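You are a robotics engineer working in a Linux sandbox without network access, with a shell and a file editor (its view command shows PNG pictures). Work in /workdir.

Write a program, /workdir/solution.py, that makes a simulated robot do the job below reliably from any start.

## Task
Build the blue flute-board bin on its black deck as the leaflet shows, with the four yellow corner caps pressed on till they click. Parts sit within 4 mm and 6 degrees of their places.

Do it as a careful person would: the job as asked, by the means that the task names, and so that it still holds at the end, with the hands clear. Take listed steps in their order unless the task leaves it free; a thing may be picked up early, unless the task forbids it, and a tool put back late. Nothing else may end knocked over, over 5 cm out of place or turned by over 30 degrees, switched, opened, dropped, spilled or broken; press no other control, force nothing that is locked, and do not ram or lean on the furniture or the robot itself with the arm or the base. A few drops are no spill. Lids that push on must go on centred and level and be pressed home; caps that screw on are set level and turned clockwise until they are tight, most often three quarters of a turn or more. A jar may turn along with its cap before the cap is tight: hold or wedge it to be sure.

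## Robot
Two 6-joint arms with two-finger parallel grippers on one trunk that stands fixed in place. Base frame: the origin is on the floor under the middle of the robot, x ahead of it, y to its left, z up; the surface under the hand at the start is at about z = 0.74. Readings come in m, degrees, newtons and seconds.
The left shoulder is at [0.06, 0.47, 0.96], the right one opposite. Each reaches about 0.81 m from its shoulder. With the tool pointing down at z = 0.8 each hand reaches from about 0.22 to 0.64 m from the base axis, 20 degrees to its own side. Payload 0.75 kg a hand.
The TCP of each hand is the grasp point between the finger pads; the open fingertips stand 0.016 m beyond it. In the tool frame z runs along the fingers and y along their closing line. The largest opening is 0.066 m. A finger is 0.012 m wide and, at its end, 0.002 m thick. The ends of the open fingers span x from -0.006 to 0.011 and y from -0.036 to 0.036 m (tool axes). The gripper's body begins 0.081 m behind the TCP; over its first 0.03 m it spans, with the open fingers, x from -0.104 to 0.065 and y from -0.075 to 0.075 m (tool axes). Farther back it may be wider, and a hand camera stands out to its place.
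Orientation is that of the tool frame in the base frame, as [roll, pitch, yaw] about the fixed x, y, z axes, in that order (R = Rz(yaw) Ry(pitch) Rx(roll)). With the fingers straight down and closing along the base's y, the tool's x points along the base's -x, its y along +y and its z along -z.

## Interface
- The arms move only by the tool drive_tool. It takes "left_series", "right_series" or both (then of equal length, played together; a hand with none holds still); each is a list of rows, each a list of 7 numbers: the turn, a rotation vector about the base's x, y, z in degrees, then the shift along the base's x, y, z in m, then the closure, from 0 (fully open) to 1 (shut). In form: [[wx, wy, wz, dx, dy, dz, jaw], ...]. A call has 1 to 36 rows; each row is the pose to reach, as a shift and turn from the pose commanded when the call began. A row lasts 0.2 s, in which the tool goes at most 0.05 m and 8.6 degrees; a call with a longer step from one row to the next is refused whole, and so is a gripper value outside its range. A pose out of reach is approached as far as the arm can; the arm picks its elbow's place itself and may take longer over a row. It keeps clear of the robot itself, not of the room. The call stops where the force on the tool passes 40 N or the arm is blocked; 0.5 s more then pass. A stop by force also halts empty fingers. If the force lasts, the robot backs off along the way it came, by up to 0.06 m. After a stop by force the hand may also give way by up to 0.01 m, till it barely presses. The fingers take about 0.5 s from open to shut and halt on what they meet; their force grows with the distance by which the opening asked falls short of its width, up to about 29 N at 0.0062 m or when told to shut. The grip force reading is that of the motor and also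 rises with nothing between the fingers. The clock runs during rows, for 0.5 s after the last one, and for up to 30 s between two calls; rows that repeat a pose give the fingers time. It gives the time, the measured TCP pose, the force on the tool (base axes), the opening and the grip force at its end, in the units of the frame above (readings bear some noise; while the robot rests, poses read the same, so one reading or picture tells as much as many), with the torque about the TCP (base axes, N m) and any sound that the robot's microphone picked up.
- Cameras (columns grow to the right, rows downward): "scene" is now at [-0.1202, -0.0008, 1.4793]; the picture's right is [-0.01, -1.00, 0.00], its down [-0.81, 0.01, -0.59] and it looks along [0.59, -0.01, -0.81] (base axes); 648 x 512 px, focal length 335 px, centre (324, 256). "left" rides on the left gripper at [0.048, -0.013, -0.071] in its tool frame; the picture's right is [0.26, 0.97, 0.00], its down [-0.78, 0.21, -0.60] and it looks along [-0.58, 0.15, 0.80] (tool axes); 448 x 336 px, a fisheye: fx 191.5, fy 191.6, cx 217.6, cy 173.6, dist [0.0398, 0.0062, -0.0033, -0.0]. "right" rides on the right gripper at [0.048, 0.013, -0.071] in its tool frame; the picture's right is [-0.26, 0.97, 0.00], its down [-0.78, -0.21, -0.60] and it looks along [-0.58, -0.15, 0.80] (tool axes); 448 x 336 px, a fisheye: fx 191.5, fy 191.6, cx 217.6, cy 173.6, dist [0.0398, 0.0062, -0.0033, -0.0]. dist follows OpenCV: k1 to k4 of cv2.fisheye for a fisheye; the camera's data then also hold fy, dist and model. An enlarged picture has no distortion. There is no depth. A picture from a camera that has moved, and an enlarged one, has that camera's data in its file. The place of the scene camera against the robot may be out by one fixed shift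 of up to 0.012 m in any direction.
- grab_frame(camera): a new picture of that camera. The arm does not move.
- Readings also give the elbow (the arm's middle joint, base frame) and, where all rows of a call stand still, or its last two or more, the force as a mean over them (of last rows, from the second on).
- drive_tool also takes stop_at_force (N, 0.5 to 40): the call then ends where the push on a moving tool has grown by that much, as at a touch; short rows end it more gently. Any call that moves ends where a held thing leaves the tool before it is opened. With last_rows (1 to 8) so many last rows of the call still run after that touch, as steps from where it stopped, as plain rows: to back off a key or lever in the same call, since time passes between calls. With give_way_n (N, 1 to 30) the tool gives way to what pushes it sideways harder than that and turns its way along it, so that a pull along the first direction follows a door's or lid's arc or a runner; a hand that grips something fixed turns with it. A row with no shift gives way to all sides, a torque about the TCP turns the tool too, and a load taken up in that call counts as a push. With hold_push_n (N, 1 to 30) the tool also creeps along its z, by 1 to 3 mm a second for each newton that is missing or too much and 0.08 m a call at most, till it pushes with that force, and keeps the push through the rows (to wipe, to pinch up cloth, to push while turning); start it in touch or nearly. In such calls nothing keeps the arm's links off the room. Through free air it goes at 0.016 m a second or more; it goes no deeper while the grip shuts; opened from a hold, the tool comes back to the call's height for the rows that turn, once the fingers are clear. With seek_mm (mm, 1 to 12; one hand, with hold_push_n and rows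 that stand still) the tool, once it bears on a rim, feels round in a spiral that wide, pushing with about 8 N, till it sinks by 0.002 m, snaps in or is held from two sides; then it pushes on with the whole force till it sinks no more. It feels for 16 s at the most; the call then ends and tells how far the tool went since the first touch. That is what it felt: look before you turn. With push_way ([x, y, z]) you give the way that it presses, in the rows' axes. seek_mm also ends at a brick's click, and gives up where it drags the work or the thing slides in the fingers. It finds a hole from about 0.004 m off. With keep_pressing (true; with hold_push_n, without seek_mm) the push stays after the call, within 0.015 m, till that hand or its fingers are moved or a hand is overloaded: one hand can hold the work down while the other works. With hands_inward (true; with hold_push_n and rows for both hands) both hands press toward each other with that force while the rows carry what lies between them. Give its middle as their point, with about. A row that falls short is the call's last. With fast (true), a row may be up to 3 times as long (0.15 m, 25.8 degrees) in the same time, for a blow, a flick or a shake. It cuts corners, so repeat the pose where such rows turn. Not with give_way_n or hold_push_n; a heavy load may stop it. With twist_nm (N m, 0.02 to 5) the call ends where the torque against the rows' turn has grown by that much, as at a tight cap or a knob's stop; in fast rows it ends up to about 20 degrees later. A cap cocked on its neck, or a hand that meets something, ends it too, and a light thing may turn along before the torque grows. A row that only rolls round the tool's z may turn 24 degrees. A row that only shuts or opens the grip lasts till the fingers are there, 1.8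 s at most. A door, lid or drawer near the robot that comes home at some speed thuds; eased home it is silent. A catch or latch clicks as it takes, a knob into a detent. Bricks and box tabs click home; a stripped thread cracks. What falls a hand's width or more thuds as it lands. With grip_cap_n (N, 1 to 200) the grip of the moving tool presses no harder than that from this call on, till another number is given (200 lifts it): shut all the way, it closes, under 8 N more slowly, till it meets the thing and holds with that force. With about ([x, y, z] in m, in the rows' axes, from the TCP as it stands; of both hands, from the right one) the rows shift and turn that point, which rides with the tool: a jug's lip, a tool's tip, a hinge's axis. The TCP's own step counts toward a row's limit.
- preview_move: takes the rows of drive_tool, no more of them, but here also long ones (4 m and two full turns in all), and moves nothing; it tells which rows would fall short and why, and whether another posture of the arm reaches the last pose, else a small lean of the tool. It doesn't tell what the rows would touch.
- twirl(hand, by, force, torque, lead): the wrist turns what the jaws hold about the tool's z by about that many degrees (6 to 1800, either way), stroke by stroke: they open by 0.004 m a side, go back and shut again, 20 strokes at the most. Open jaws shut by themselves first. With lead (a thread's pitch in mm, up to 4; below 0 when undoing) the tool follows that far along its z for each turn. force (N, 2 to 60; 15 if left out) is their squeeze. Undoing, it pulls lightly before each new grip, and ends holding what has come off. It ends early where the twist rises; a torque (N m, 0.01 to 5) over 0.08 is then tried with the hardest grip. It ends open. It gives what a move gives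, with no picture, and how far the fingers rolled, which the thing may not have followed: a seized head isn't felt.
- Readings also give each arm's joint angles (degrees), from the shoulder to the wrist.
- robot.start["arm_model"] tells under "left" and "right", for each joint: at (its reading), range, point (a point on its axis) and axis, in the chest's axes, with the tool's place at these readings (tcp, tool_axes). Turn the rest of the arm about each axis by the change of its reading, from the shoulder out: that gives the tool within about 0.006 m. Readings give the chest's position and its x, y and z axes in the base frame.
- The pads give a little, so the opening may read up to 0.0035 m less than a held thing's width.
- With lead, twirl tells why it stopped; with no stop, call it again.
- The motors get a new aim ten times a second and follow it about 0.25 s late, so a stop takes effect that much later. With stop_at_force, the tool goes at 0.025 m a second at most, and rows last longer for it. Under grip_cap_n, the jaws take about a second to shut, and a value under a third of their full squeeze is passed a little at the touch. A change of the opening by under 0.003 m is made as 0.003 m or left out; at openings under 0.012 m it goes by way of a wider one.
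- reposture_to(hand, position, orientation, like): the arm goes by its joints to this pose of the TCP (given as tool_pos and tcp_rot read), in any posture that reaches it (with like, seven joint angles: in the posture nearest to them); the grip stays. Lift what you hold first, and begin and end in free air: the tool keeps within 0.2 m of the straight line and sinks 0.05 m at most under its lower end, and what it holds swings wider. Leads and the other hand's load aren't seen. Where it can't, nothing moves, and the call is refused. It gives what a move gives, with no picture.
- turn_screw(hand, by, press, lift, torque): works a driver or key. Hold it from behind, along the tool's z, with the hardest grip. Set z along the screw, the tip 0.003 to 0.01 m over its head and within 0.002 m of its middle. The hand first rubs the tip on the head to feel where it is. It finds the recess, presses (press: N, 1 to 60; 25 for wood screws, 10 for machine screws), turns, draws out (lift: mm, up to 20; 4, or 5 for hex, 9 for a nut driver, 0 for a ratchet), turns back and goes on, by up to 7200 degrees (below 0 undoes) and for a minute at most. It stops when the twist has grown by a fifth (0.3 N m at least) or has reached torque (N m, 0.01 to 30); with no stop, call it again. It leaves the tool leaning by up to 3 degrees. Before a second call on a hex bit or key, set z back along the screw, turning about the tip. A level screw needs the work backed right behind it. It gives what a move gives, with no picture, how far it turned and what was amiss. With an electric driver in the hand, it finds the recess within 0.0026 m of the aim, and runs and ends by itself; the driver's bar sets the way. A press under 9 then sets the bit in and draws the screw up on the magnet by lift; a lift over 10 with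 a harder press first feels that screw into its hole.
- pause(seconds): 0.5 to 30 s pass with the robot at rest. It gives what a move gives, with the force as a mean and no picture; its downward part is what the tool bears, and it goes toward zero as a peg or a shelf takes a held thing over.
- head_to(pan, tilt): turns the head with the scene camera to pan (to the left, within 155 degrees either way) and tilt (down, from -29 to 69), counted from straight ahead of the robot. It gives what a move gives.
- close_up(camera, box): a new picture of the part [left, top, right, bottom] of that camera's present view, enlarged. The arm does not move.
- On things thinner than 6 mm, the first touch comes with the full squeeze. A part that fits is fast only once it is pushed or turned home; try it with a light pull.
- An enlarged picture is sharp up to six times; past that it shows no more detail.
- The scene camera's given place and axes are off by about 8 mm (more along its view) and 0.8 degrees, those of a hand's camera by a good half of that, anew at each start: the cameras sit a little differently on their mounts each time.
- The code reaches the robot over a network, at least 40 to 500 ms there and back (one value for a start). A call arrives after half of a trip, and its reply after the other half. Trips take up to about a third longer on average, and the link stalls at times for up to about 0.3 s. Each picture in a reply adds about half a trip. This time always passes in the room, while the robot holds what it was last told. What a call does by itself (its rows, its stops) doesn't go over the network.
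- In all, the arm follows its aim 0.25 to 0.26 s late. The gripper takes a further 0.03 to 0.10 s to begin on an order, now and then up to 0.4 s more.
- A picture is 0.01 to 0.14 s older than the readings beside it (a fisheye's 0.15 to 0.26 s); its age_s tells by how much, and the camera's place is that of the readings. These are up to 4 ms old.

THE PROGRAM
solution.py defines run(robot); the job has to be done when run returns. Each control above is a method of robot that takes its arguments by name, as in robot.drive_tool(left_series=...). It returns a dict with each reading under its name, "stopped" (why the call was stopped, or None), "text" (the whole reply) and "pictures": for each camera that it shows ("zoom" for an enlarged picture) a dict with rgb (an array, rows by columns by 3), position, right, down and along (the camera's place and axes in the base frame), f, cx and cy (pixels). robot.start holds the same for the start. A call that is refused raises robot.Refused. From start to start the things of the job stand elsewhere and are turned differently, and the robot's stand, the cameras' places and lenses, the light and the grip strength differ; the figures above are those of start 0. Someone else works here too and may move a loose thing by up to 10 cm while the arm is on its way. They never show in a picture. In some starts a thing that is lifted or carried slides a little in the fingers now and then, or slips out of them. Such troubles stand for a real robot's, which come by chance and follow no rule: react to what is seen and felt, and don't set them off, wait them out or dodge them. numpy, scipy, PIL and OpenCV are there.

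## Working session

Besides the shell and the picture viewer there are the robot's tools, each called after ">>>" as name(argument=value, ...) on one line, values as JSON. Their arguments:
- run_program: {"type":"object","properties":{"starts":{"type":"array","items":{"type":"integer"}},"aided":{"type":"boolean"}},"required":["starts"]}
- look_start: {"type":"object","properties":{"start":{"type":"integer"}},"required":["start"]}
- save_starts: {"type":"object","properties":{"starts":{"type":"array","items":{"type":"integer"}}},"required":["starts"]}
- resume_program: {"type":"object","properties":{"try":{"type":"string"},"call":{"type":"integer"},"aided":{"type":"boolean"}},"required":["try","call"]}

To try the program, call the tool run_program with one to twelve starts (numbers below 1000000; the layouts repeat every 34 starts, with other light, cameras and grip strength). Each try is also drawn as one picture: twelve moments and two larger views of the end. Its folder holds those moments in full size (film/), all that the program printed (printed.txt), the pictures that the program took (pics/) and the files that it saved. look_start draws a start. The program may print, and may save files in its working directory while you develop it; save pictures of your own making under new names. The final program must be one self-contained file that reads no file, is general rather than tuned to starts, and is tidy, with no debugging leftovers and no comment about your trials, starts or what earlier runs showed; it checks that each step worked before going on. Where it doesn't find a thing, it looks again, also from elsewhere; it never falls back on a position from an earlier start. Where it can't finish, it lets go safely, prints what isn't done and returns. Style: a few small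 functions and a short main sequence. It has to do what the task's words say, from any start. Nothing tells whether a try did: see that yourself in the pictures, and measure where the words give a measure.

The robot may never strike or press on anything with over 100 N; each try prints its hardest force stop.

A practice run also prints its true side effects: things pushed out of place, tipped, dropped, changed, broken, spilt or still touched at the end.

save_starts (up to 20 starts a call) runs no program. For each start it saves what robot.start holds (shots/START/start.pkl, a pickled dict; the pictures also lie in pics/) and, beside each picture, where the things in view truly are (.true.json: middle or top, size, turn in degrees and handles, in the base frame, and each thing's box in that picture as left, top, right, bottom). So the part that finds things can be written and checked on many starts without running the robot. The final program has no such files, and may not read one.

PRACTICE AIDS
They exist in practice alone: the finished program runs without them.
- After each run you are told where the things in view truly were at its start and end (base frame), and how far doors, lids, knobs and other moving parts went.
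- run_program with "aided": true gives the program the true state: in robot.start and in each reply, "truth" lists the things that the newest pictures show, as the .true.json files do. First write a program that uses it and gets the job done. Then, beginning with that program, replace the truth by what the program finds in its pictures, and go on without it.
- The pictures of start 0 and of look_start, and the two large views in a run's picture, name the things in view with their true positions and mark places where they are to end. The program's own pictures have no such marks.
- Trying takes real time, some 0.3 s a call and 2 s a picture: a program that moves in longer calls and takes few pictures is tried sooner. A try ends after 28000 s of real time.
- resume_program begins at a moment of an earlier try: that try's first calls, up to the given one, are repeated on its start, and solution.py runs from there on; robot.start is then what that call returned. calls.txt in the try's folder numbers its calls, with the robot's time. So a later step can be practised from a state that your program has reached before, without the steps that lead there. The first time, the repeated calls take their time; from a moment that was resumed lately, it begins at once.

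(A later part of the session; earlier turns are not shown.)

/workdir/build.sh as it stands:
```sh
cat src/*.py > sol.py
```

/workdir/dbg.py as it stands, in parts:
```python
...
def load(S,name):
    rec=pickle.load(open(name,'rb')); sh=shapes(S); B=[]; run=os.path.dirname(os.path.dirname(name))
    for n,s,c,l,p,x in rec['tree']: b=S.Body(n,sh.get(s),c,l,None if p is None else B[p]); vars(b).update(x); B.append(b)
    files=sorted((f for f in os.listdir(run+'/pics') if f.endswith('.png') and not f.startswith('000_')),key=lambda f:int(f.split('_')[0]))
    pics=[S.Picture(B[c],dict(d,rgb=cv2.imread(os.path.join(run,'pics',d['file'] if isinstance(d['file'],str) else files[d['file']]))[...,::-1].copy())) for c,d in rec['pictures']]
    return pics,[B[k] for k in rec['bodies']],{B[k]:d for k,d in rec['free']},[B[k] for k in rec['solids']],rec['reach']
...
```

```bash
cd /workdir && cat xp.py dbg.py ov.py && cat runs/014_start2/solution.py
```

```text
"""experiment helpers"""
import sys; sys.path.insert(0,'/workdir')
import numpy as np, sol as S, dbg
from sol import *
from dbg import log
def v6(T): return np.r_[T[:3,3],turn_between(np.eye(4),T)].round(2)
KINDS={'bin deck':None,'grooved':POST,'long bin':LONG_WALL,'short bin':SHORT_WALL,'edge chan':CHANNEL,'corner cap':CAP}
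def from_truth(rig,truth):
    out={}
    for t in truth:
        for k,kind in KINDS.items():
            if t['name'].startswith(k):
                T=pose((t['centre'][0]*1000,t['centre'][1]*1000,t['foot_top_z'][0]*1000),(0,0,t['yaw'])); b=Part(kind,T) if kind else Body('deck',DECK,'black',T); n=b.name
                out.setdefault(n,[]).append(b); rig.things.append(b)
    return out
MOUNT=[4,4,4,.3,.3,.3]
def begin(robot):
    robot=dbg.hook(S,robot); rig=Rig(robot)
    for a in rig.arms: rig.fit([a.camera.first],a.fingers,{a.camera:MOUNT},12)
    return robot,rig
def truth(rig):
    rig.picture(rig.scene); return rig.robot.truth
def show_truth(rig,*names):
    for t in truth(rig):
        if any(n in t['name'] for n in names): log('   truth',t['name'][:14],t['centre'],t['yaw'],t.get('tilt'),t['foot_top_z'])
def pts(body,box_=None): return apply(body.T,body.shape.corners if box_ is None else box_)
def keep(rig,**k):
    import pickle
    state={'things':[(b.name,b.T,b.parent.name if b.parent else None) for b in rig.things],'scene':rig.scene.local,
           'arms':[(a.error,a.slack,a.trail,a.closure,a.camera.local) for a in rig.arms]}
    pickle.dump(state,open('state_%d.pkl'%dbg.CALLS[0],'wb'))
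"""development helpers: logging, overlays, recording of fits, truth"""
import os,sys,time,pickle,io,numpy as np,cv2
np.set_printoptions(linewidth=200,suppress=True,precision=2)
LOG=[None]; N=[0]; P=[0]; CALLS=[0]; T0=time.time()
def log(*a):
    if LOG[0] is None: LOG[0]=open('log.txt','a',buffering=1)
    print('[%d %ds]'%(CALLS[0],time.time()-T0),*a,file=LOG[0])
def overlay(S,pic,bodies,solids,scale=1.5):
    im=cv2.resize(pic.rgb,None,fx=scale,fy=scale,interpolation=cv2.INTER_CUBIC); im=(255*(im/255.)**0.75).astype(np.uint8)
    e=S.Edges(pic,bodies,solids,False)
    if len(e.owner):
        f,s=e.contrasts(0); ok=((abs(f)<.8)&(s>.15)).any(1)
        for p,o in zip(e.pixels,ok): cv2.circle(im,tuple(((p+.5)*scale*16-8).astype(int)),13,(0,255,0) if o else (255,0,0),-1,cv2.LINE_AA,4)
    return im
def row(ims):
    H=max(i.shape[0] for i in ims); return np.hstack([np.pad(i,((0,H-i.shape[0]),(0,0),(0,0))) for i in ims])
def shapes(S):
    out={}
    for k,v in vars(S).items():
        if isinstance(v,S.Shape): out[k]=v
        elif isinstance(v,S.Kind): out[k+'.shape']=v.shape
    out['F0'],out['F1']=S.FINGERS
    return out
def dump(S,name,pictures,bodies,free,solids,reach):
    names={id(v):k for k,v in shapes(S).items()}; order=[]
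    def ix(b):
        if b is None: return None
        if not any(b is o for o in order): ix(b.parent); order.append(b)
        return [b is o for o in order].index(True)
    rec=dict(pictures=[(ix(p.camera),p.info) for p in pictures],bodies=[ix(b) for b in bodies],free=[(ix(b),d) for b,d in free.items()],solids=[ix(b) for b in solids],reach=reach)
    rec['tree']=[(b.name,names.get(id(b.shape)),b.colour,b.local,ix(b.parent),{k:v for k,v in vars(b).items() if k in ('cast','level')}) for b in order]
    pickle.dump(rec,open(name,'wb'))
def load(S,name):
    rec=pickle.load(open(name,'rb')); sh=shapes(S); B=[]; run=os.path.dirname(os.path.dirname(name))
    for n,s,c,l,p,x in rec['tree']: b=S.Body(n,sh.get(s),c,l,None if p is None else B[p]); vars(b).update(x); B.append(b)
    files=sorted((f for f in os.listdir(run+'/pics') if f.endswith('.png') and not f.startswith('000_')),key=lambda f:int(f.split('_')[0]))
    pics=[S.Picture(B[c],dict(d,rgb=cv2.imread(os.path.join(run,'pics',d['file'] if isinstance(d['file'],str) else files[d['file']]))[...,::-1].copy())) for c,d in rec['pictures']]
    return pics,[B[k] for k in rec['bodies']],{B[k]:d for k,d in rec['free']},[B[k] for k in rec['solids']],rec['reach']
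def delta(S,A,B): D=S.inv(A)@B; return np.r_[D[:3,3],S.turn_between(np.eye(4),D)]
def hook(S,robot):
    f0=S.fit; p0=S.Picture.__init__; os.makedirs('ov',exist_ok=True)
    for k,d in robot.start.get('pictures',{}).items(): d['file']='000_%s.png'%k
    def init(self,camera,data): p0(self,camera,data); self.info={k:v for k,v in data.items() if k!='rgb'}
    S.Picture.__init__=init
    def fit(pictures,bodies,free,solids,reach=0):
        name='%03d'%N[0]; N[0]+=1; dump(S,'ov/%s.pkl'%name,pictures,bodies,free,solids,reach)
        before={b:b.local for b in free}; t=time.time(); r=f0(pictures,bodies,free,solids,reach); t=time.time()-t
        short=lambda b:b.name.split()[-1]
        log('fit#%s %.1fs'%(name,t),' '.join('%s=%.2f'%(short(b),v) for b,v in r.items()),'|',' '.join('%s[%s]'%(short(b),' '.join('%.1f'%v for v in delta(S,before[b],b.local))) for b in free if abs(delta(S,before[b],b.local)).max()>0.7))
        return r
    S.fit=fit
    class R:
        start=robot.start; Refused=robot.Refused; truth=None
        def __getattr__(s,k):
            def call(**a):
                CALLS[0]+=1; o=getattr(robot,k)(**a)
                for c,d in (o.get('pictures') or {}).items(): d['file']=P[0]; P[0]+=1
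                if o.get('truth') and k=='grab_frame': R.truth=o['truth']
                if k in ('drive_tool','reposture_to'):
                    known=('t:','left_','right_','left joints','right joints','chest','head')
                    extra=[l[:150] for l in o['text'].split('\n') if not l.startswith(known)]
                    if extra: log('  says',extra)
                return o
            return call
    return R()
"""ov.py run fit-numbers...: refit and draw"""
import sys,glob,numpy as np,cv2,time,sol as S,dbg
run=glob.glob('runs/'+sys.argv[1]+'*')[0]; rows=[]; scale=1.2
for n in sys.argv[2:]:
    if n.startswith('x'): scale=float(n[1:]); continue
    pics,bodies,free,solids,reach=dbg.load(S,'%s/ov/%03d.pkl'%(run,int(n.rstrip('p')))); before={b:b.local for b in free}
    if not n.endswith('p'):
        t=time.time(); r=S.fit(pics,bodies,free,solids,reach); print(n,'%.2fs'%(time.time()-t),[(b.name,round(float(v),2)) for b,v in r.items()],[(b.name,dbg.delta(S,before[b],b.local).round(1).tolist()) for b in free])
    rows.append(dbg.row([dbg.overlay(S,p,bodies,solids,scale) for p in pics]))
W=max(r.shape[1] for r in rows); cv2.imwrite('v/m.png',np.vstack([np.pad(r,((0,0),(0,W-r.shape[1]),(0,0))) for r in rows])[...,::-1])
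import sys; sys.path.insert(0,'/workdir')
from xp import *
def best(arm,part,seat,deck,rig):
    k=part.kind; out=[]
    for tw in k.twins:
        c=k.costs+strain(arm,part.T@k.grasps)+strain(arm,deck.T@seat@tw@shift(z=k.entry)@k.grasps)
        out+=[(v,i,tw) for i,v in enumerate(c) if v<99]
    others=[b for b in rig.things if b is not part]
    for v,i,tw in sorted(out,key=lambda r:r[0]):
        g=k.grasps[i]
        if min(clearance(part.T@g,k.width+20,others),clearance(deck.T@seat@tw@g,k.width+16,others))>3:
            log('way',v,v6(g)); return g,seat@tw
    raise Trouble('no way')
def pick(arm,part,g,company):
    grip(arm,part,g,part.kind.width,company); log('opening',arm.opening)
    part.ride_on(arm.hand); arm.move(shift(z=45)@arm.hand.T,10)
    look(arm,[part],{part:HELD_DOUBT,arm.hand:(8,8,8,2,2,2)},corners_of(part),6)
def insert(arm,part,seat,deck,tol=1,off=(0,0)):
    rig=arm.rig; k=part.kind; built=[b for b in rig.things if b.rides_on(deck)]
    goal=lambda h:deck.T@seat@shift(*off,z=h)@inv(part.local)
    def measure(tag,r=3):
        sh=look(arm,built+[part],{deck:LYING_DOUBT,part:HELD_DOUBT},np.vstack([apply(part.T,k.foot),apply(deck.T@seat@shift(z=k.entry),k.foot)]),r)
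        log(tag,'in seat',v6(inv(deck.T@seat)@part.T),'in hand',v6(part.local),'F',arm.force,'trail',arm.trail.round(2).tolist())
        return abs(apply(inv(deck.T@seat@shift(*off))@part.T,k.foot)-k.foot)[:,:2].max()
    travel(arm,goal(k.entry+35),100)
    rig.fit([rig.picture(arm.camera)],built,{arm.hand:FIRST_DOUBT},20)
    measure('high',6)
    for n in range(5):
        arm.move(goal(k.entry+20),15); arm.move(goal(k.entry+4),2)
        if measure('hover')<tol: break
    arm.move(goal(k.entry-10),2,free=False,stop_at_force=12); measure('entered')
    if (inv(deck.T@seat)@part.T)[2,3]<k.entry-4:
        arm.move(goal(-12),5,free=False,stop_at_force=20); measure('home')
        part.ride_on(deck); let_go(arm,k.width)
        look(arm,built+[part],{deck:LYING_DOUBT,part:(2,2,2,1,1,1)},corners_of(part),4); log('released',v6(inv(seat)@part.local))
        show_truth(rig,'deck',k.name[:4]); return True
    arm.move(goal(k.entry+20),10)
def drag(arm,deck,handle,g,goals):
    rig=arm.rig; built=[b for b in rig.things if b.rides_on(deck)]
    grip(arm,handle,g,handle.kind.width,built); deck.ride_on(arm.hand)
    for T in goals:
        arm.move(T@inv(deck.local),10,free=False); log('dragged F',arm.force)
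    deck.ride_on(None); look(arm,built,{deck:(5,5,3,1,1,3),handle:(1,1,2,1,1,1)},corners_of(deck),10); log('deck',v6(deck.T),'handle',v6(handle.local))
    let_go(arm,handle.kind.width)
    look(arm,built,{deck:(5,5,3,1,1,3),handle:(1,1,2,1,1,1)},corners_of(deck),10); log('deck',v6(deck.T),'handle',v6(handle.local)); show_truth(rig,'deck','post')
def run(robot):
    robot,rig=begin(robot); R,L=rig.right,rig.left
    park(L); park(R)
    W=from_truth(rig,truth(rig)); deck=W['deck'][0]; posts=sorted(W['post'],key=lambda b:-b.T[1,3])
    rig.fit([rig.picture(rig.scene,corners_of(deck,*posts)),rig.picture(rig.scene,corners_of(deck,*W['long wall'],*W['short wall']))],rig.things,{rig.scene:(10,10,10,1,1,1)},20)
    for post,seat in [(posts[0],shift(-100,70,5.3)@spin(z=-90)),(posts[1],shift(-100,-70,5.3))]:
        g,seat=best(R,post,seat,deck,rig); pick(R,post,g,[p for p in posts if not p.parent])
        for n in range(3):
            if insert(R,post,seat,deck): break
    keep(rig)
    post=posts[0]; c=POST.costs+strain(R,post.T@POST.grasps)+strain(R,pose((430,70,740),(0,0,25))@post.local@POST.grasps); log(c)
    drag(R,deck,post,POST.grasps[c.argmin()],[pose((440,45,740),(0,0,55)),pose((430,70,740),(0,0,25))])
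    park(R); keep(rig)
    walls=sorted(W['short wall'],key=lambda b:b.T[0,3]); wall=walls[0]
    g,seat=best(L,wall,shift(-100,0,27.5)@spin(z=90),deck,rig); pick(L,wall,g,walls+W['long wall'])
    for n in range(3):
        if insert(L,wall,seat,deck,0.7): break
    park(L)
```

View /workdir/start0/pics/000_scene.png

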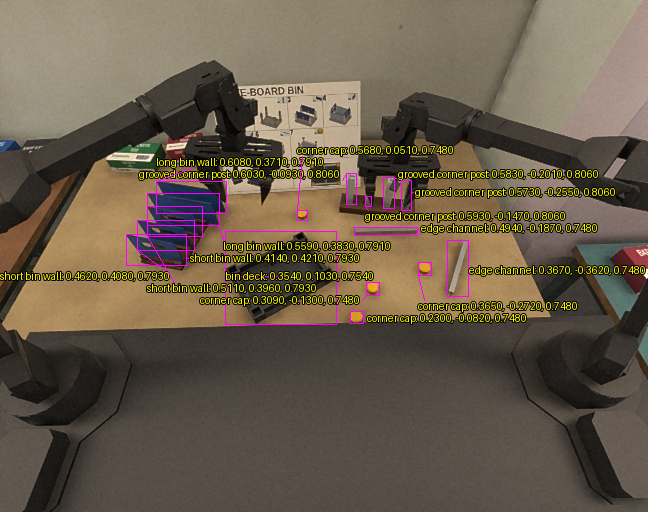

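```bash
cd /workdir && ls v | head -80; cat topview.py; ls shots/2 shots/2/pics; cat shots/2/pics/000_scene.true.json | head -60; cat runs/014_start2/log.txt | cut -c1-260 | tail -70
```

```text
Ts.pkl
a.png
an1.npy
b.png
m.png
import pickle,numpy as np,cv2,sys,sol as S
def top(s,res=2.5):
    st=pickle.load(open(f'shots/{s}/start.pkl','rb')); cam=S.Camera('scene',st['pictures']['scene'])
    X,Y=np.meshgrid(np.arange(1050,100,-res),np.arange(680,-680,-res),indexing='ij')
    px=cam.first.project(np.stack([X,Y,0*X+740],-1)); im=S.sample(cam.first.rgb,px,cv2.INTER_CUBIC).copy()
    for sy in (1,-1): cv2.circle(im,(int((680-470*sy)/res),int((1050-60)/res)),int(580/res),(0,255,0),1,cv2.LINE_AA)
    cv2.putText(im,str(s),(5,20),0,0.7,(255,255,255),2); return im
if __name__=='__main__':
    a=int(sys.argv[1]); ims=[top(s) for s in range(a,min(a+12,20))]
    while len(ims)%3: ims.append(ims[0]*0)
    cv2.imwrite(sys.argv[2],np.vstack([np.hstack(ims[i:i+3]) for i in range(0,len(ims),3)])[...,::-1])
shots/2:
pics
start.pkl

shots/2/pics:
000_left.json
000_left.png
000_left.true.json
000_right.json
000_right.png
000_right.true.json
000_scene.json
000_scene.png
000_scene.true.json
{"time_s": 0.0, "things": [{"name": "bin deck", "centre": [0.449, 0.019, 0.754], "size": [0.229, 0.169, 0.028], "yaw": 85.0, "tilt": 0, "foot_top_z": [0.74, 0.768], "box": [251, 250, 338, 304]}, {"name": "grooved corner post", "centre": [0.48, -0.224, 0.806], "size": [0.02, 0.02, 0.121], "yaw": -119.0, "tilt": 0, "foot_top_z": [0.746, 0.867], "box": [376, 232, 389, 262]}, {"name": "grooved corner post", "centre": [0.454, -0.272, 0.806], "size": [0.02, 0.02, 0.121], "yaw": -29.0, "tilt": 0, "foot_top_z": [0.746, 0.867], "box": [394, 238, 409, 268]}, {"name": "grooved corner post", "centre": [0.427, -0.32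, 0.806], "size": [0.02, 0.02, 0.121], "yaw": -119.0, "tilt": 0, "foot_top_z": [0.746, 0.867], "box": [413, 244, 429, 274]}, {"name": "grooved corner post", "centre": [0.4, -0.368, 0.806], "size": [0.02, 0.02, 0.121], "yaw": -29.0, "tilt": 0, "foot_top_z": [0.746, 0.867], "box": [433, 250, 451, 280]}, {"name": "long bin wall", "centre": [0.485, 0.31, 0.791], "size": [0.189, 0.004, 0.087], "yaw": -58.0, "tilt": 0, "foot_top_z": [0.748, 0.835], "box": [150, 242, 225, 292]}, {"name": "edge channel", "centre": [0.621, -0.188, 0.748], "size": [0.178, 0.012, 0.016], "yaw": -91.0, "tilt": 0, "foot_top_z": [0.74, 0.756], "box": [332, 225, 387, 234]}, {"name": "long bin wall", "centre": [0.527, 0.337, 0.791], "size": [0.189, 0.004, 0.087], "yaw": -58.0, "tilt": 0, "foot_top_z": [0.748, 0.835], "box": [143, 231, 212, 271]}, {"name": "edge channel", "centre": [0.241, -0.347, 0.748], "size": [0.178, 0.012, 0.016], "yaw": 97.0, "tilt": 0, "foot_top_z": [0.74, 0.756], "box": [412, 321, 483, 343]}, {"name": "short bin wall", "centre": [0.358, 0.23, 0.793], "size": [0.129, 0.004, 0.09], "yaw": -58.0, "tilt": 0, "foot_top_z": [0.748, 0.837], "box": [182, 278, 240, 324]}, {"name": "short bin wall", "centre": [0.401, 0.256, 0.793], "size": [0.129, 0.004, 0.09], "yaw": -58.0, "tilt": 0, "foot_top_z": [0.748, 0.837], "box": [175, 265, 229, 304]}, {"name": "short bin wall", "centre": [0.443, 0.283, 0.793], "size": [0.129, 0.004, 0.09], "yaw": -58.0, "tilt": 0, "foot_top_z": [0.748, 0.837], "box": [168, 254, 220, 290]}, {"name": "corner cap", "centre": [0.548, -0.147, 0.748], "size": [0.03, 0.03, 0.016], "yaw": -173.0, "tilt": 0, "foot_top_z": [0.74, 0.756], "box": [345, 242, 355, 252]}, {"name": "corner cap", "centre": [0.225, -0.071, 0.748], "size": [0.03, 0.03, 0.016], "yaw": -163.0, "tilt":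 0, "foot_top_z": [0.74, 0.756], "box": [332, 341, 344, 351]}, {"name": "corner cap", "centre": [0.289, -0.131, 0.748], "size": [0.03, 0.03, 0.016], "yaw": 161.0, "tilt": 0, "foot_top_z": [0.74, 0.756], "box": [352, 316, 365, 329]}, {"name": "corner cap", "centre": [0.37, -0.141, 0.748], "size": [0.03, 0.03, 0.016], "yaw": -24.0, "tilt": 0, "foot_top_z": [0.74, 0.756], "box": [352, 290, 363, 302]}]}[69 63s] fit 0.3s 0069_14_deck deck=0.80 post=0.40 | right hand[0.4, -0.2, -0.2, -0.1, -0.4, -0.0] deck[0.1, -0.1, -0.2, 0.0, -0.2, 0.1] post[-4.2, -0.8, 2.0, 1.0, 1.6, -0.5]
[69 63s] entered in seat [-3.34  5.24 26.69  2.03  1.39 -0.1 ] in hand [  14.13   22.79   94.72  126.39 -108.19    1.03] F [-0.3 -0.6  0.2] trail [[0.4, -1.63, -0.04, -1.37, -1.15, 0.81], [0.67, 0.5, 0.52, -1.22, -0.99, 1.06]]
[74 68s] fit 0.1s 0074_15_deck deck=0.84 | right hand[1.0, -0.2, -0.7, 0.3, -0.2, 0.3]
[77 70s] fit 0.3s 0077_16_deck deck=0.86 post=0.45 | right hand[-1.7, 0.4, 0.5, 0.1, 0.6, -0.0] deck[-0.2, 0.2, 0.4, -0.1, 0.3, -0.1] post[-3.7, -0.6, -1.4, -0.3, 1.9, -0.9]
[77 70s] high in seat [-4.1  -1.74 61.6   0.57  1.39 -0.94] in hand [  14.36   26.7    95.38  126.26 -106.06    2.75] F [1.2 3.1 4.9] trail [[0.46, -0.78, 0.77, -1.27, -1.39, 0.35], [0.92, 0.88, 1.26, -1.04, -1.0, 0.69]]
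[82 75s] fit 0.3s 0082_17_deck deck=0.82 post=0.45 | right hand[-0.6, 0.1, 0.1, -0.1, -0.2, -0.3] deck[-0.0, -0.2, -0.4, 0.1, -0.1, -0.0] post[-1.8, 0.3, 0.7, 0.9, 1.1, -1.4]
[82 75s] hover in seat [-4.61  0.3  28.58  0.78  1.44 -0.78] in hand [  13.63   28.26   94.37  127.61 -104.24    4.58] F [2.4 1.8 4.4] trail [[0.46, -0.78, 0.7, -1.97, -1.71, 0.61], [0.94, 1.28, 1.06, -1.37, -1.0, 1.21]]
[87 79s] fit 0.3s 0087_18_deck deck=0.85 post=0.45 | right hand[-1.2, -0.3, -0.2, -0.1, 0.1, 0.0] deck[-0.2, -0.2, -0.2, -0.0, 0.2, -0.1] post[-3.3, 0.2, 1.0, 0.7, 1.5, -1.3]
[87 79s] hover in seat [-4.53 -0.27 26.81  0.5   1.41 -1.02] in hand [  12.62   31.13   92.79  128.54 -102.3     6.63] F [0.6 1.3 3.6] trail [[0.46, -0.91, 0.18, -1.89, -1.58, 0.61], [0.91, 1.31, 0.76, -1.37, -1.05, 1.07]]
[92 84s] fit 0.3s 0092_19_deck deck=0.86 post=0.42 | right hand[-0.9, -0.3, -0.6, 0.0, 0.2, 0.2] deck[-0.3, -0.1, -0.1, -0.0, 0.3, -0.2] post[-4.1, 0.3, -0.3, 0.1, 2.2, -1.9]
[92 84s] hover in seat [-4.5   0.58 26.78  0.16  1.95 -1.3 ] in hand [ 11.39  35.    92.22 129.24 -99.04   8.77] F [1.5 2.6 5. ] trail [[0.46, -1.08, 0.26, -1.95, -1.29, 0.82], [0.89, 1.43, 0.62, -1.47, -1.13, 1.42]]
[97 89s] fit 0.3s 0097_20_deck deck=0.86 post=0.28 | right hand[-1.0, 0.2, -0.8, -0.1, 0.1, -0.1] deck[-0.2, 0.1, 0.2, -0.1, 0.2, -0.1] post[-1.4, -0.1, 2.0, 1.1, 0.9, -0.8]
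[97 89s] hover in seat [-0.25  0.64 29.94  1.09  0.65 -0.32] in hand [ 10.94  35.72  89.98 130.23 -97.98  10.57] F [2.4 1.8 3.9] trail [[0.46, -0.99, 0.19, -1.9, -1.2, 0.91], [0.91, 1.44, 0.66, -1.6, -0.95, 1.51]]
[98 91s]   says ["stopped in row 9 (right hand): the force on the tool changed by as much as was asked; the commanded pose now lies on the row's line, as far along as the tool got"] | stopped: stopped in row 9 (right hand): the force on the tool changed by as 
[101 93s] fit 0.3s 0101_21_deck deck=0.86 post=0.23 | right hand[-0.3, -0.0, -0.2, -0.0, 0.1, -0.0] deck[-0.1, -0.1, -0.1, -0.0, 0.1, -0.1] post[-1.6, -0.2, 0.5, 0.2, 1.5, -1.1]
[101 93s] entered in seat [-0.46  2.69 24.86  1.13  1.34 -0.44] in hand [ 10.65  37.06  89.05 130.61 -95.99  12.19] F [-3.6 -2.9 -0.3] trail [[0.46, -0.99, 0.19, -1.9, -1.2, 0.91], [0.91, 1.44, 0.66, -1.6, -0.95, 1.51]]
[106 98s] fit 0.1s 0106_22_deck deck=0.87 | right hand[1.0, -0.7, -1.2, 0.0, -0.2, 0.4]
[109 100s] fit 0.3s 0109_23_deck deck=0.86 post=0.43 | right hand[-1.1, 0.2, 0.5, 0.0, 0.4, -0.1] deck[-0.1, 0.1, 0.2, -0.0, 0.1, -0.0] post[-3.6, 0.1, 0.9, 0.6, 1.0, -0.7]
[109 100s] high in seat [-4.32 -6.89 62.37  0.59  0.99 -0.73] in hand [  9.36  39.99  87.19 131.04 -94.86  13.72] F [1.7 2.5 4.9] trail [[1.17, -0.3, 0.33, -2.13, -1.42, 1.17], [1.56, 1.99, 1.6, -1.87, -1.26, 1.77]]
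[114 104s] fit 0.2s 0114_24_deck deck=0.85 post=0.52 | right hand[-1.1, 0.5, 0.3, 0.0, -0.1, -0.2] deck[-0.1, -0.1, 0.0, -0.1, 0.1, -0.0] post[-1.3, -0.4, 1.0, 0.4, 0.7, -1.2]
[114 104s] hover in seat [-4.56 -1.15 25.76  0.42  0.85 -0.64] in hand [  9.24  40.95  85.81 131.84 -93.21  14.6 ] F [0.8 3.5 5.5] trail [[1.07, -0.3, 0.44, -2.67, -1.17, 1.64], [1.52, 2.28, 0.99, -2.07, -1.01, 2.24]]
[119 109s] fit 0.3s 0119_25_deck deck=0.85 post=0.26 | right hand[-0.1, -0.2, -0.6, 0.0, 0.1, -0.0] deck[-0.1, 0.0, -0.0, -0.0, 0.0, -0.1] post[0.2, 0.1, -0.6, -0.5, 0.1, -0.2]
[119 109s] hover in seat [-0.35 -1.4  26.59 -0.77 -0.02 -0.  ] in hand [  9.25  40.96  86.45 131.61 -92.79  14.23] F [-0.2  0.2  3.3] trail [[1.0, -0.35, 0.44, -2.52, -1.2, 2.02], [1.42, 2.35, 0.8, -2.08, -0.93, 2.27]]
[124 115s] fit 0.3s 0124_26_deck deck=0.86 post=0.31 | right hand[-0.4, -0.0, 0.4, -0.1, -0.0, 0.0] deck[-0.0, -0.1, -0.1, -0.0, 0.1, -0.0] post[-0.4, 0.3, -1.1, -0.0, 0.0, 0.1]
[124 115s] hover in seat [-0.19 -2.07 23.47 -0.2  -0.05 -0.18] in hand [  8.83  41.65  87.42 131.52 -92.85  14.23] F [2.1 3.8 5.2] trail [[0.98, -0.32, 0.44, -2.17, -1.17, 1.59], [1.42, 2.4, 0.8, -2.05, -1.01, 1.77]]
[129 120s] fit 0.3s 0129_27_deck deck=0.86 post=0.42 | right hand[0.0, -0.0, -0.5, 0.0, 0.2, 0.1] deck[-0.1, 0.1, 0.0, 0.0, 0.1, -0.0] post[-2.7, -0.1, 1.0, 1.3, 1.5, -1.3]
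[129 120s] hover in seat [-4.52  0.07 28.2   1.09  1.71 -1.16] in hand [  7.91  43.69  85.58 132.71 -90.87  16.81] F [2.7 1.5 4.7] trail [[0.98, -0.34, 0.45, -2.55, -1.48, 1.74], [1.33, 2.31, 1.01, -2.16, -0.94, 2.18]]
[134 125s] fit 0.3s 0134_28_deck deck=0.86 post=0.23 | right hand[-0.4, 0.0, -0.6, -0.0, -0.1, -0.0] deck[-0.1, 0.0, 0.1, -0.0, 0.0, -0.0] post[0.4, 0.1, 1.1, 0.4, -0.2, -0.3]
[134 125s] hover in seat [-0.2   1.5  28.35  0.77 -0.05  0.19] in hand [  7.92  42.88  84.76 133.27 -90.71  16.9 ] F [1.8 3.1 4.9] trail [[1.0, -0.37, 0.5, -2.58, -1.11, 1.86], [1.26, 2.4, 0.86, -2.16, -0.95, 2.46]]
[135 127s]   says ["stopped in row 9 (right hand): the force on the tool changed by as much as was asked; the commanded pose now lies on the row's line, as far along as the tool got"] | stopped: stopped in row 9 (right hand): the force on the tool changed by a
[138 129s] fit 0.3s 0138_29_deck deck=0.87 post=0.10 | right hand[-0.0, -0.2, 0.2, -0.2, 0.0, -0.0] deck[-0.1, -0.0, -0.2, 0.1, 0.1, -0.0] post[-0.3, -0.1, 0.7, 0.6, -0.0, 0.6]
[138 129s] entered in seat [ 0.66  4.14 23.39  1.59 -0.76  1.08] in hand [  7.92  42.96  83.97 133.35 -91.53  17.56] F [-2.2 -3.8 -0.5] trail [[1.0, -0.37, 0.5, -2.58, -1.11, 1.86], [1.26, 2.4, 0.86, -2.16, -0.95, 2.46]]
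[139 130s] way 0.38138633664264887 [  0.   0. 100.   0. 170.   0.]
[144 134s] fit 0.1s 0144_30_post post=0.85 post=0.54 post=0.81 | right hand[-0.4, -3.9, -4.9, -0.4, -0.2, -0.0]
[150 138s] fit 0.3s 0150_31_post post=0.84 post=0.71 post=0.80 | right hand[0.4, -0.6, -0.1, -0.5, 0.5, 0.1] post[-0.3, -0.1, 0.5, -0.1, -0.0, -0.2] post[-0.1, -0.6, 0.5, -0.0, 0.1, 0.1] post[-1.0, -0.1, -0.3, 0.0, -0.0, -0.3]
[157 142s] fit 0.3s 0157_32_post post=0.75 post=0.74 post=0.80 | right hand[0.3, 0.4, -0.8, -0.2, 0.2, -0.6] post[-0.2, 0.0, 0.2, 0.0, 0.0, 0.1] post[0.1, 0.1, 0.1, 0.1, -0.0, 0.1] post[-0.1, 0.0, 0.1, -0.0, 0.0, 0.0]
[162 144s] opening 19.3
[166 147s] fit 0.2s 0166_33_post post=0.83 | right hand[0.3, -0.4, -1.1, 0.3, -0.5, 0.9] post[0.7, 1.1, 0.2, 0.9, -0.1, 0.5]
[170 155s] fit 0.1s 0170_34_deck deck=0.82 | right hand[2.7, 0.0, 7.0, 1.2, 1.1, 1.3]
[173 157s] fit 0.3s 0173_35_deck deck=0.84 post=0.80 | right hand[-1.1, -1.6, 2.0, -0.7, 0.5, -0.1] deck[-0.0, 0.1, 0.1, 0.0, 0.1, -0.1] post[0.0, 0.0, 1.2, -0.3, -0.7, -0.3]
[173 157s] high in seat [-13.87   6.29  53.37  -1.11  -0.25  -0.93] in hand [  16.03    1.71   96.55   -0.42 -170.89    1.17] F [19.8 14.3 -0.1] trail [[0.67, -2.02, 3.66, -0.64, -2.54, -2.4], [0.93, 0.78, 4.02, -0.45, -2.38, -2.23]]
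[178 161s] fit 0.3s 0178_36_deck deck=0.85 post=0.78 | right hand[0.3, -1.2, 1.6, -0.6, 0.2, -0.0] deck[-0.0, 0.0, 0.1, 0.0, -0.0, -0.0] post[0.0, -0.0, 0.3, -0.0, -0.0, -0.2]
[178 161s] hover in seat [-2.99  2.96 23.94  0.9   0.46  0.12] in hand [  15.96    1.66   96.3    -0.17 -170.91    1.1 ] F [-17.4 -12.3  -0.4] trail [[0.64, -1.04, -0.07, -0.74, -0.8, -2.17], [0.88, 2.13, 1.24, -0.55, -0.64, -2.05]]
[183 166s] fit 0.3s 0183_37_deck deck=0.84 post=0.75 | right hand[-0.1, -0.2, -0.3, -0.1, 0.0, -0.0] deck[0.0, -0.1, -0.1, 0.0, -0.0, -0.0] post[-0.3, 0.2, 0.0, 0.1, 0.2, -0.0]
[183 166s] hover in seat [-0.3   3.18 23.76  0.16  0.08  0.26] in hand [  16.29    1.83   96.2    -0.15 -170.71    1.24] F [14.4  9.8 10.8] trail [[0.64, -1.37, 0.06, -0.81, -0.45, -1.88], [0.9, 2.6, 0.42, -0.69, -0.29, -1.76]]
[188 173s] fit 0.3s 0188_38_deck deck=0.85 post=0.83 | right hand[0.1, 0.3, 0.1, 0.1, -0.0, -0.1] deck[-0.7, 1.2, -0.1, -0.0, 0.0, -0.6] post[-0.1, -0.0, -0.3, 0.1, 0.2, -0.2]
[188 173s] hover in seat [-0.7   0.48 16.91  0.36  0.23  0.29] in hand [  16.44    1.8    96.44    0.22 -170.47    1.31] F [4.9 5.4 4.6] trail [[0.63, -1.11, -0.17, -1.0, -0.28, -1.78], [0.9, 2.62, 0.19, -0.88, -0.12, -1.66]]
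[189 174s]   says ["stopped in row 1 (right hand): the force on the tool changed by as much as was asked; the commanded pose now lies on the row's line, as far along as the tool got"] | stopped: stopped in row 1 (right hand): the force on the tool changed by a
[192 176s] fit 0.3s 0192_39_deck deck=0.83 post=0.83 | right hand[0.1, -0.1, -0.2, 0.0, -0.1, 0.0] deck[-1.3, 0.6, 0.2, 0.0, -0.0, -0.4] post[0.1, -0.1, -0.2, -0.0, 0.0, -0.3]
[192 176s] entered in seat [-0.53  0.25 16.01  0.51  0.58  0.45] in hand [  16.39    1.73   96.61    0.69 -170.44    1.26] F [-8.5 -6.7 -1.5] trail [[0.63, -1.11, -0.17, -1.0, -0.28, -1.78], [0.9, 2.62, 0.19, -0.88, -0.12, -1.66]]
[193 179s]   says ["stopped in row 3 (right hand): the force on the tool changed by as much as was asked; the commanded pose now lies on the row's line, as far along as the tool got"] | stopped: stopped in row 3 (right hand): the force on the tool changed by a
[196 181s] fit 0.3s 0196_40_deck deck=0.85 post=0.84 | right hand[0.6, 0.5, -0.2, 0.2, -0.1, -0.1] deck[-2.2, 2.3, 0.0, -0.0, 0.0, -0.3] post[0.2, -0.6, -0.5, -0.3, 0.1, 0.1]
[196 181s] home in seat [-0.36  0.11  1.24  0.78  1.05  0.25] in hand [  16.32    1.19   97.12    0.49 -170.38    0.81] F [-13.7 -10.3  -3. ] trail [[0.63, -1.11, -0.17, -1.0, -0.28, -1.78], [0.9, 2.62, 0.19, -0.88, -0.12, -1.66]]
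[201 185s] fit 0.3s 0201_41_deck deck=0.81 post=0.96 | right hand[-0.2, 0.4, -0.1, 0.2, -0.4, 0.6] deck[0.0, 0.1, 0.1, -0.1, -0.0, -0.0] post[0.3, -0.1, -0.7, -0.6, -0.9, -0.3]
[201 185s] released [-0.11  0.02  0.58  0.16  0.11 -0.06]
[202 185s]    truth bin deck [0.445, 0.015, 0.754] 83.0 0 [0.74, 0.768]
[202 185s]    truth grooved corner [0.3, 0.062, 0.75] -41.0 90 [0.74, 0.76]
[202 185s]    truth grooved corner [0.502, -0.093, 0.806] 83.0 0 [0.746, 0.867]
[202 185s]    truth grooved corner [0.427, -0.32, 0.806] -119.0 0 [0.746, 0.867]
[202 185s]    truth grooved corner [0.4, -0.368, 0.806] -29.0 0 [0.746, 0.867]
[202 185s] [inf inf inf inf inf inf inf inf inf inf inf inf inf inf inf inf inf inf inf inf inf inf inf inf inf inf inf inf]
[204 187s]   says ['right hand out of reach, approached as far as the arm can: row 13 (row 13: the arm is stretched; short by 0.004 m and 4.0 degrees)'] | stopped: None
[205 188s]   says ['right hand out of reach, approached as far as the arm can: row 4 (row 4: the arm is stretched; short by 0.004 m and 3.0 degrees)'] | stopped: None
[206 189s] fit 0.1s 0206_42_deck deck=0.91 post=0.78 | right hand[0.8, 3.1, 1.8, -0.4, -0.1, 1.5]
[207 189s]   says ['right hand out of reach, approached as far as the arm can: row 3 (row 3: the arm is stretched; short by 0.003 m and 6.0 degrees)'] | stopped: None
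[208 190s]   says ['right hand out of reach, approached as far as the arm can: row 5 (row 5: the arm is stretched; short by 0.004 m and 7.0 degrees)'] | stopped: None
[209 191s]   says ['right hand out of reach, approached as far as the arm can: row 5 (row 5: the arm is stretched; short by 0.001 m and 3.0 degrees)'] | stopped: None
[210 192s]   says ['right hand out of reach, approached as far as the arm can: row 5 (row 5: the arm is stretched; short by 0.002 m and 3.0 degrees)'] | stopped: None
[213 194s] fit 0.2s 0213_43_deck deck=0.86 post=0.91 | right hand[-1.1, -2.6, -0.3, -0.8, 0.2, 0.1] deck[0.2, -1.4, 0.2, 0.0, -0.0, -0.2]
[214 196s]   says ['right hand out of reach, approached as far as the arm can: row 22 (row 22: joint 4 at its end (1 is at the shoulder); short by 0.003 m and 5.0 degrees)'] | stopped: None
```

```bash
cd /workdir && sh build.sh && python topview.py 0 v/a.png && python topview.py 12 v/b.png && python - <<'E'
import json,glob,numpy as np
for s in range(20):
    T=json.load(open(f'shots/{s}/pics/000_scene.true.json'))['things']
    f=lambda n:[(int(t['centre'][0]*1000),int(t['centre'][1]*1000),int(t['yaw'])) for t in T if n in t['name']]
    p=f('post'); sw=f('short'); lw=f('long')
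    print(s,'deck',f('deck'),'posts',p[:1],p[-1:],len(p),'short',sw[:1],'long',lw[-1:],'chan',f('channel'),'caps',[c[:2] for c in f('cap')])
E
```

```text
0 deck [(354, 103, -59)] posts [(603, -93, -101)] [(573, -255, -11)] 4 short [(414, 421, -104)] long [(608, 371, -104)] chan [(494, -187, -90), (367, -362, 153)] caps [(568, 51), (309, -130), (365, -272), (230, -82)]
1 deck [(426, 118, -37)] posts [(437, -184, -107)] [(390, -342, -17)] 4 short [(248, 344, -71)] long [(436, 411, -71)] chan [(301, -326, 86), (437, -442, -162)] caps [(245, 177), (209, -139), (313, -164), (530, -125)]
2 deck [(449, 19, 85)] posts [(480, -224, -119)] [(400, -368, -29)] 4 short [(358, 230, -58)] long [(527, 337, -58)] chan [(621, -188, -91), (241, -347, 97)] caps [(548, -147), (225, -71), (289, -131), (370, -141)]
3 deck [(461, 38, -4)] posts [(590, -194, -89)] [(594, -359, 1)] 4 short [(331, 334, -100)] long [(528, 299, -100)] chan [(491, -316, 84), (555, -488, -29)] caps [(255, 87), (262, -43), (383, -186), (512, -101)]
4 deck [(321, 116, 80)] posts [(526, -53, -88)] [(532, -218, 2)] 4 short [(250, 364, -71)] long [(440, 428, -71)] chan [(335, -353, -37), (303, -140, 150)] caps [(466, -321), (615, 220), (638, -304), (457, -222)]
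5 deck [(436, 137, -9)] posts [(677, -114, -96)] [(660, -278, -6)] 4 short [(504, 369, -81)] long [(702, 399, -81)] chan [(510, -147, -92), (368, -151, 65)] caps [(454, -32), (460, -150), (450, -365), (644, 130)]
6 deck [(294, 158, 83)] posts [(406, -144, -74)] [(451, -303, 16)] 4 short [(218, 432, -93)] long [(418, 421, -93)] chan [(244, -141, -84), (285, -16, -2)] caps [(305, -152), (546, -160), (212, -315), (304, -63)]
7 deck [(456, 55, -173)] posts [(519, -193, -86)] [(529, -358, 4)] 4 short [(284, 281, -63)] long [(462, 373, -63)] chan [(284, -353, -85), (335, -158, 8)] caps [(637, -338), (448, -246), (522, -492), (497, -105)]
8 deck [(365, 175, 169)] posts [(470, -171, -118)] [(391, -316, -28)] 4 short [(353, 429, -102)] long [(549, 387, -102)] chan [(262, -231, -90), (500, -101, -174)] caps [(725, -267), (407, 16), (633, -127), (489, 19)]
9 deck [(564, -7, -110)] posts [(557, -202, -117)] [(483, -349, -27)] 4 short [(295, 340, -96)] long [(494, 318, -96)] chan [(335, -320, -83), (405, -203, -98)] caps [(309, -196), (702, -181), (391, -17), (708, -291)]
10 deck [(524, 38, -111)] posts [(562, -257, -102)] [(528, -419, -12)] 4 short [(426, 370, -113)] long [(610, 292, -113)] chan [(305, -234, 90), (459, -340, -89)] caps [(364, -126), (679, -419), (650, -220), (520, -155)]
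11 deck [(354, 73, 22)] posts [(506, -119, -71)] [(560, -275, 19)] 4 short [(348, 342, -93)] long [(548, 332, -93)] chan [(271, -225, 57), (307, -392, 42)] caps [(526, -5), (361, -197), (394, -116), (586, -404)]
12 deck [(554, 81, 177)] posts [(642, -92, -74)] [(687, -251, 16)] 4 short [(347, 326, -93)] long [(546, 317, -93)] chan [(412, -233, -101), (394, -92, 6)] caps [(327, -37), (390, 115), (397, 45), (515, -344)]
13 deck [(336, 119, -176)] posts [(569, 25, -81)] [(596, -138, 9)] 4 short [(348, 391, -81)] long [(546, 423, -81)] chan [(298, -13, 179), (444, -244, -150)] caps [(325, -179), (579, 108), (660, -235), (423, -82)]
14 deck [(483, 83, -41)] posts [(574, -176, -89)] [(577, -341, 1)] 4 short [(357, 381, -96)] long [(556, 359, -96)] chan [(367, -225, 101), (293, -131, -96)] caps [(288, 55), (473, -125), (541, -108), (624, -417)]
15 deck [(603, 122, 120)] posts [(662, -124, -76)] [(703, -284, 14)] 4 short [(337, 423, -103)] long [(532, 378, -103)] chan [(407, -8, 85), (470, -164, -99)] caps [(405, -279), (374, 216), (344, -94), (569, -229)]
16 deck [(504, 162, -91)] posts [(541, -87, -92)] [(535, -252, -2)] 4 short [(352, 456, -80)] long [(549, 489, -80)] chan [(369, -176, -92), (343, 99, 125)] caps [(495, -4), (412, -48), (653, 163), (613, -190)]
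17 deck [(430, 222, -179)] posts [(494, 42, -101)] [(463, -120, -11)] 4 short [(350, 455, -94)] long [(549, 440, -94)] chan [(605, -88, -82), (312, 2, -161)] caps [(283, 87), (626, 120), (379, -283), (233, -116)]
18 deck [(523, 89, -22)] posts [(557, -78, -88)] [(562, -243, 2)] 4 short [(372, 327, -74)] long [(565, 382, -74)] chan [(351, -250, 66), (435, -330, 85)] caps [(471, -110), (478, -164), (658, -166), (540, -343)]
19 deck [(477, 144, 7)] posts [(562, -47, -60)] [(645, -190, 30)] 4 short [(455, 399, -84)] long [(654, 420, -84)] chan [(329, -200, 101), (482, -249, 99)] caps [(408, -102), (639, 170), (483, -112), (710, -358)]
```

View /workdir/v/a.png

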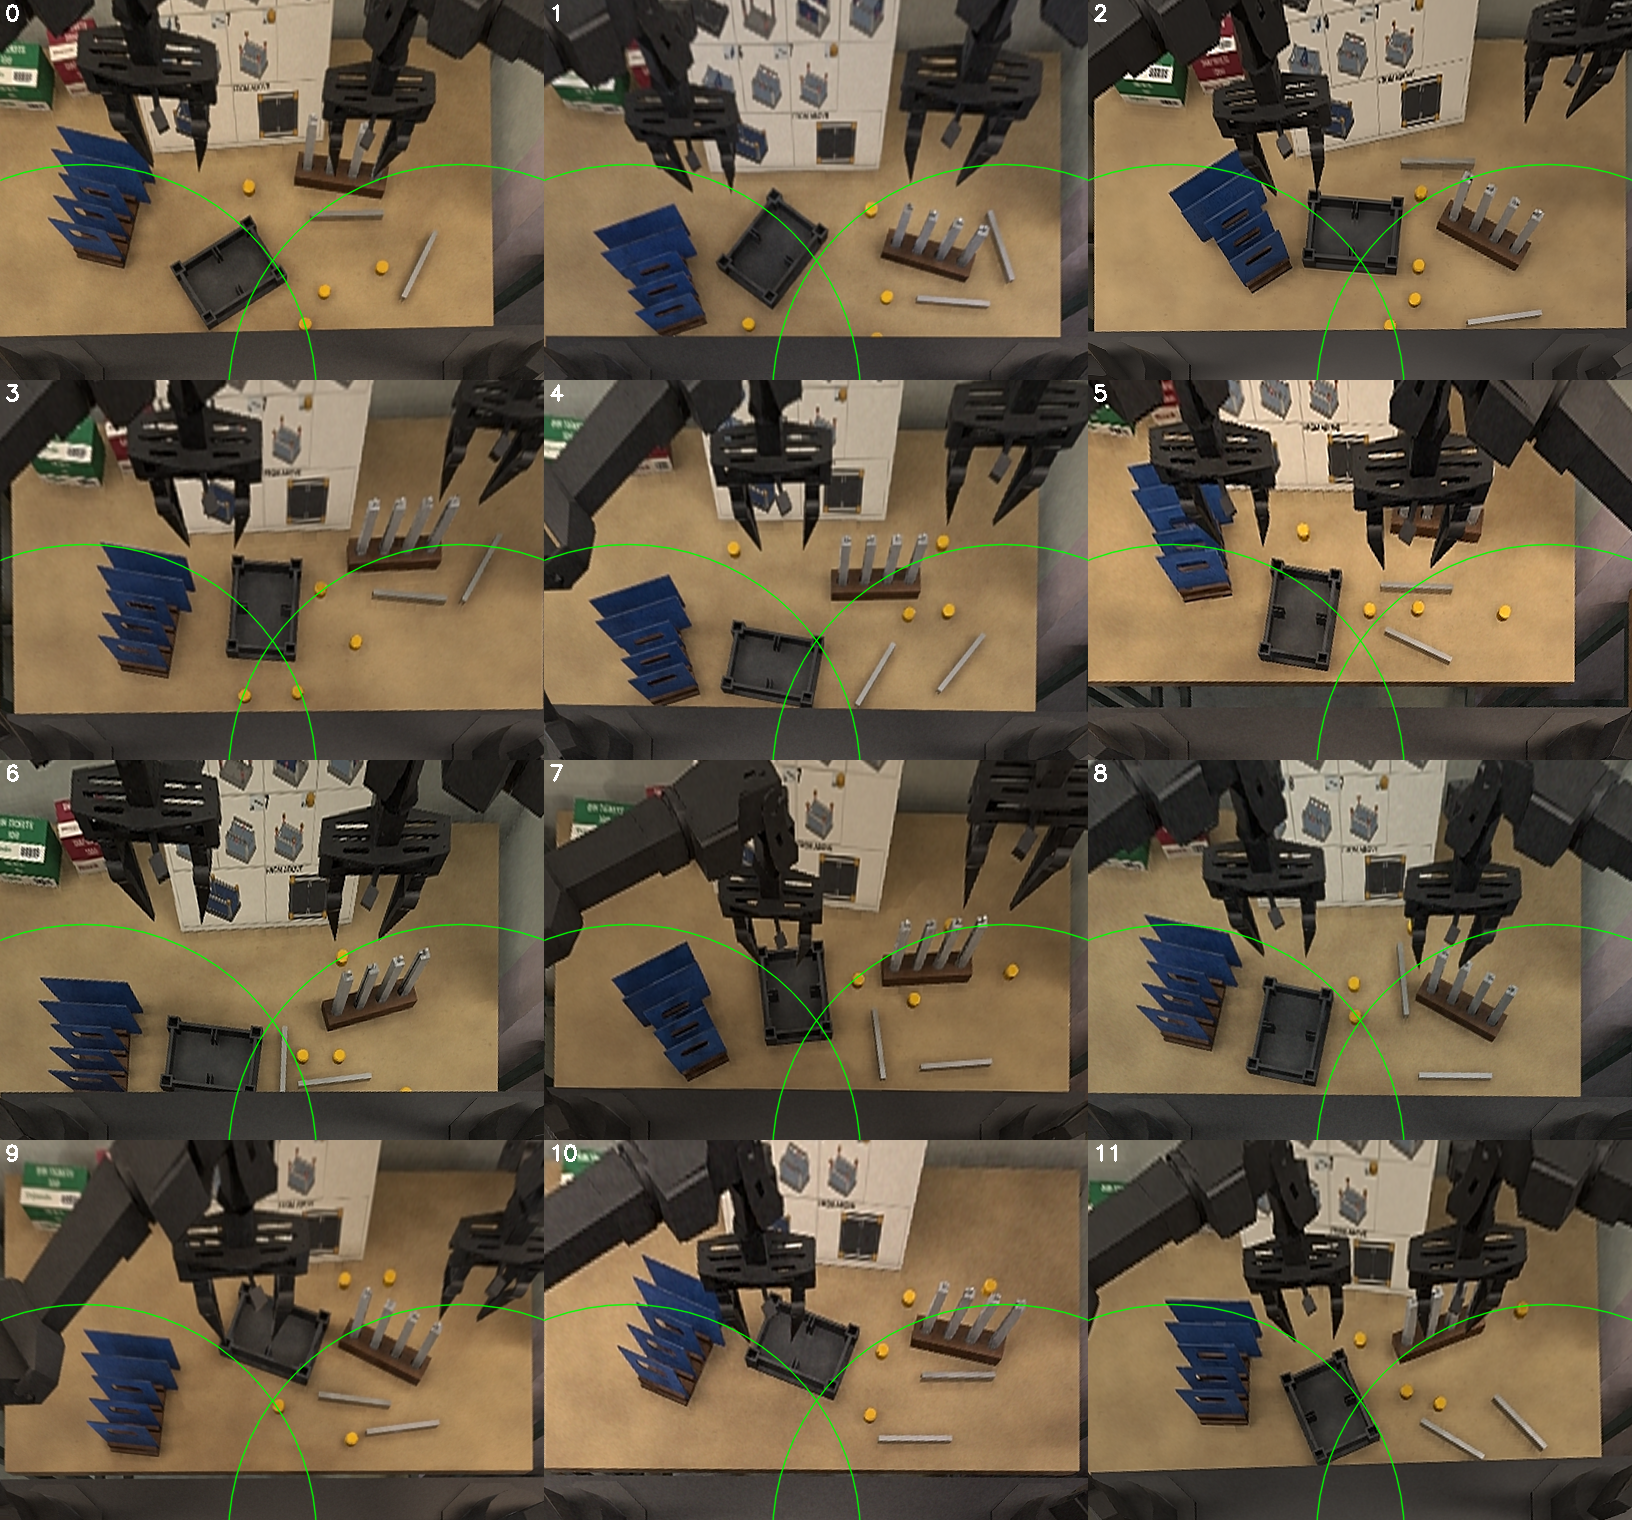

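```bash
cd /workdir && cat solution.py; cat an5.py; ls runs/015_start2; head -5 runs/015_start2/calls.txt | cut -c1-300
```

```text
import sys,pickle,time; sys.path.insert(0,'/workdir')
from xp import *
def run(robot):
    robot,rig=begin(robot); rng=np.random.default_rng(1); data=[]
    for arm in rig.arms:
        s=np.sign(arm.shoulder[1])
        T=placed(grip_pose(-20*s),(380,400*s,1050))
        o=robot.reposture_to(hand=arm.side,position=list(T[:3,3]/1000),orientation=list(Rotation.from_matrix(T[:3,:3]).as_euler('xyz',degrees=True)))
        rig.take(o); log(o['text']); log('anchor',arm.inverse(T)-arm.joints)
        arm.cmd=T
    def play(arm,q0,q1,n,hold=1):
        rows=[]
        for q in np.linspace(q0,q1,n+1)[1:]:
            T=arm.forward(q)[2]; rows.append([*turn_between(arm.cmd,T),*(T[:3,3]-arm.cmd[:3,3])/1000,0])
        before=arm.joints; t=rig.reply['t']
        o=rig.drive(**{arm.side+'_series':rows+rows[-1:]*hold},fast=True); arm.cmd=T
        data.append((arm.side,n,q0,q1,before,arm.joints,arm.force)); log(arm.side,n,'%.1fs'%(o['t']-t),'q',q1.round(0),'step',(q1-q0).round(1),'trail',(q1-arm.joints).round(2),arm.force)
    for arm in rig.arms:
        s=np.sign(arm.shoulder[1]); q=arm.inverse(arm.cmd)
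        for span,lean,yaw in [(400,0,0),(500,10,40),(560,30,-40),(580,10,60),(592,45,0),(599,10,0)]:
            w=arm.shoulder+spin(z=-15*s)[:3,:3]@[np.sqrt(span**2-200**2),0,200]
            T=placed(grip_pose(-15*s+yaw,lean),w)@shift(z=HAND); q1=arm.inverse(T)
            play(arm,q,q1,14); q=q1
            for sg in ([1,1,1,1,1,1],[-1,-1,-1,-1,-1,-1],[1,-1,1,-1,1,-1],[-1,1,-1,1,-1,1]):
                q2=q+np.array(sg)*[2,3.5,2.5,2,2,2]; play(arm,q,q2,5); q=q2
        T=placed(grip_pose(-20*s),(380,400*s,1050)); play(arm,q,arm.inverse(T),14)
        o=robot.reposture_to(hand=arm.side,position=list(T[:3,3]/1000),orientation=list(Rotation.from_matrix(T[:3,:3]).as_euler('xyz',degrees=True)))
        rig.take(o); log(o['text'][:30],'anchor',arm.inverse(T)-arm.joints)
    pickle.dump(data,open('data.pkl','wb'))
import pickle,sys,numpy as np,sol as S
np.set_printoptions(linewidth=200,suppress=True,precision=2)
class R: start=pickle.load(open('shots/2/start.pkl','rb'))
rig=S.Rig(R)
for run in sys.argv[1:]:
  D=pickle.load(open(f'runs/{run}/data.pkl','rb'))
  for arm in rig.arms:
    d=[r for r in D if r[0]==arm.side]
    q=np.array([r[3] for r in d]); way=np.sign(np.round(q-np.array([r[2] for r in d]),1)); tr=q-np.array([r[5] for r in d])
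    tau=[]
    for r in d:
        J=np.array([(arm.forward(r[5]+e*.01)[2][:3,3]-arm.forward(r[5])[2][:3,3])/np.radians(.01)/1000 for e in np.eye(6)]); tau.append(J@r[6])
    tau=np.array(tau); reach=np.array([np.hypot(*arm.wrist(arm.forward(x)[2])[:2]) for x in q])/500
    ok=q[:,2]>40
    for j in range(3):
        A=np.c_[tr[:,j],reach,reach*0+1]; x=np.linalg.lstsq(A[ok],tau[ok,j],rcond=None)[0]; print(run,arm.side,j,x,(A@x-tau[:,j])[ok].std().round(2),' |tau|',abs(tau[:,j]).reshape(-1)[:30].reshape(6,5).mean(1))
    A=np.c_[reach,way[:,1]*reach]; x=np.linalg.lstsq(A,tr[:,1],rcond=None)[0]; print('   shoulder',x,(A@x-tr[:,1]).std())
calls.txt
data.pkl
film
film.png
log.txt
ov
pics
printed.txt
solution.py
1 1.7 s reposture_to
2 2.9 s reposture_to
3 6.5 s drive_tool
4 8.3 s drive_tool
5 10.0 s drive_tool
```

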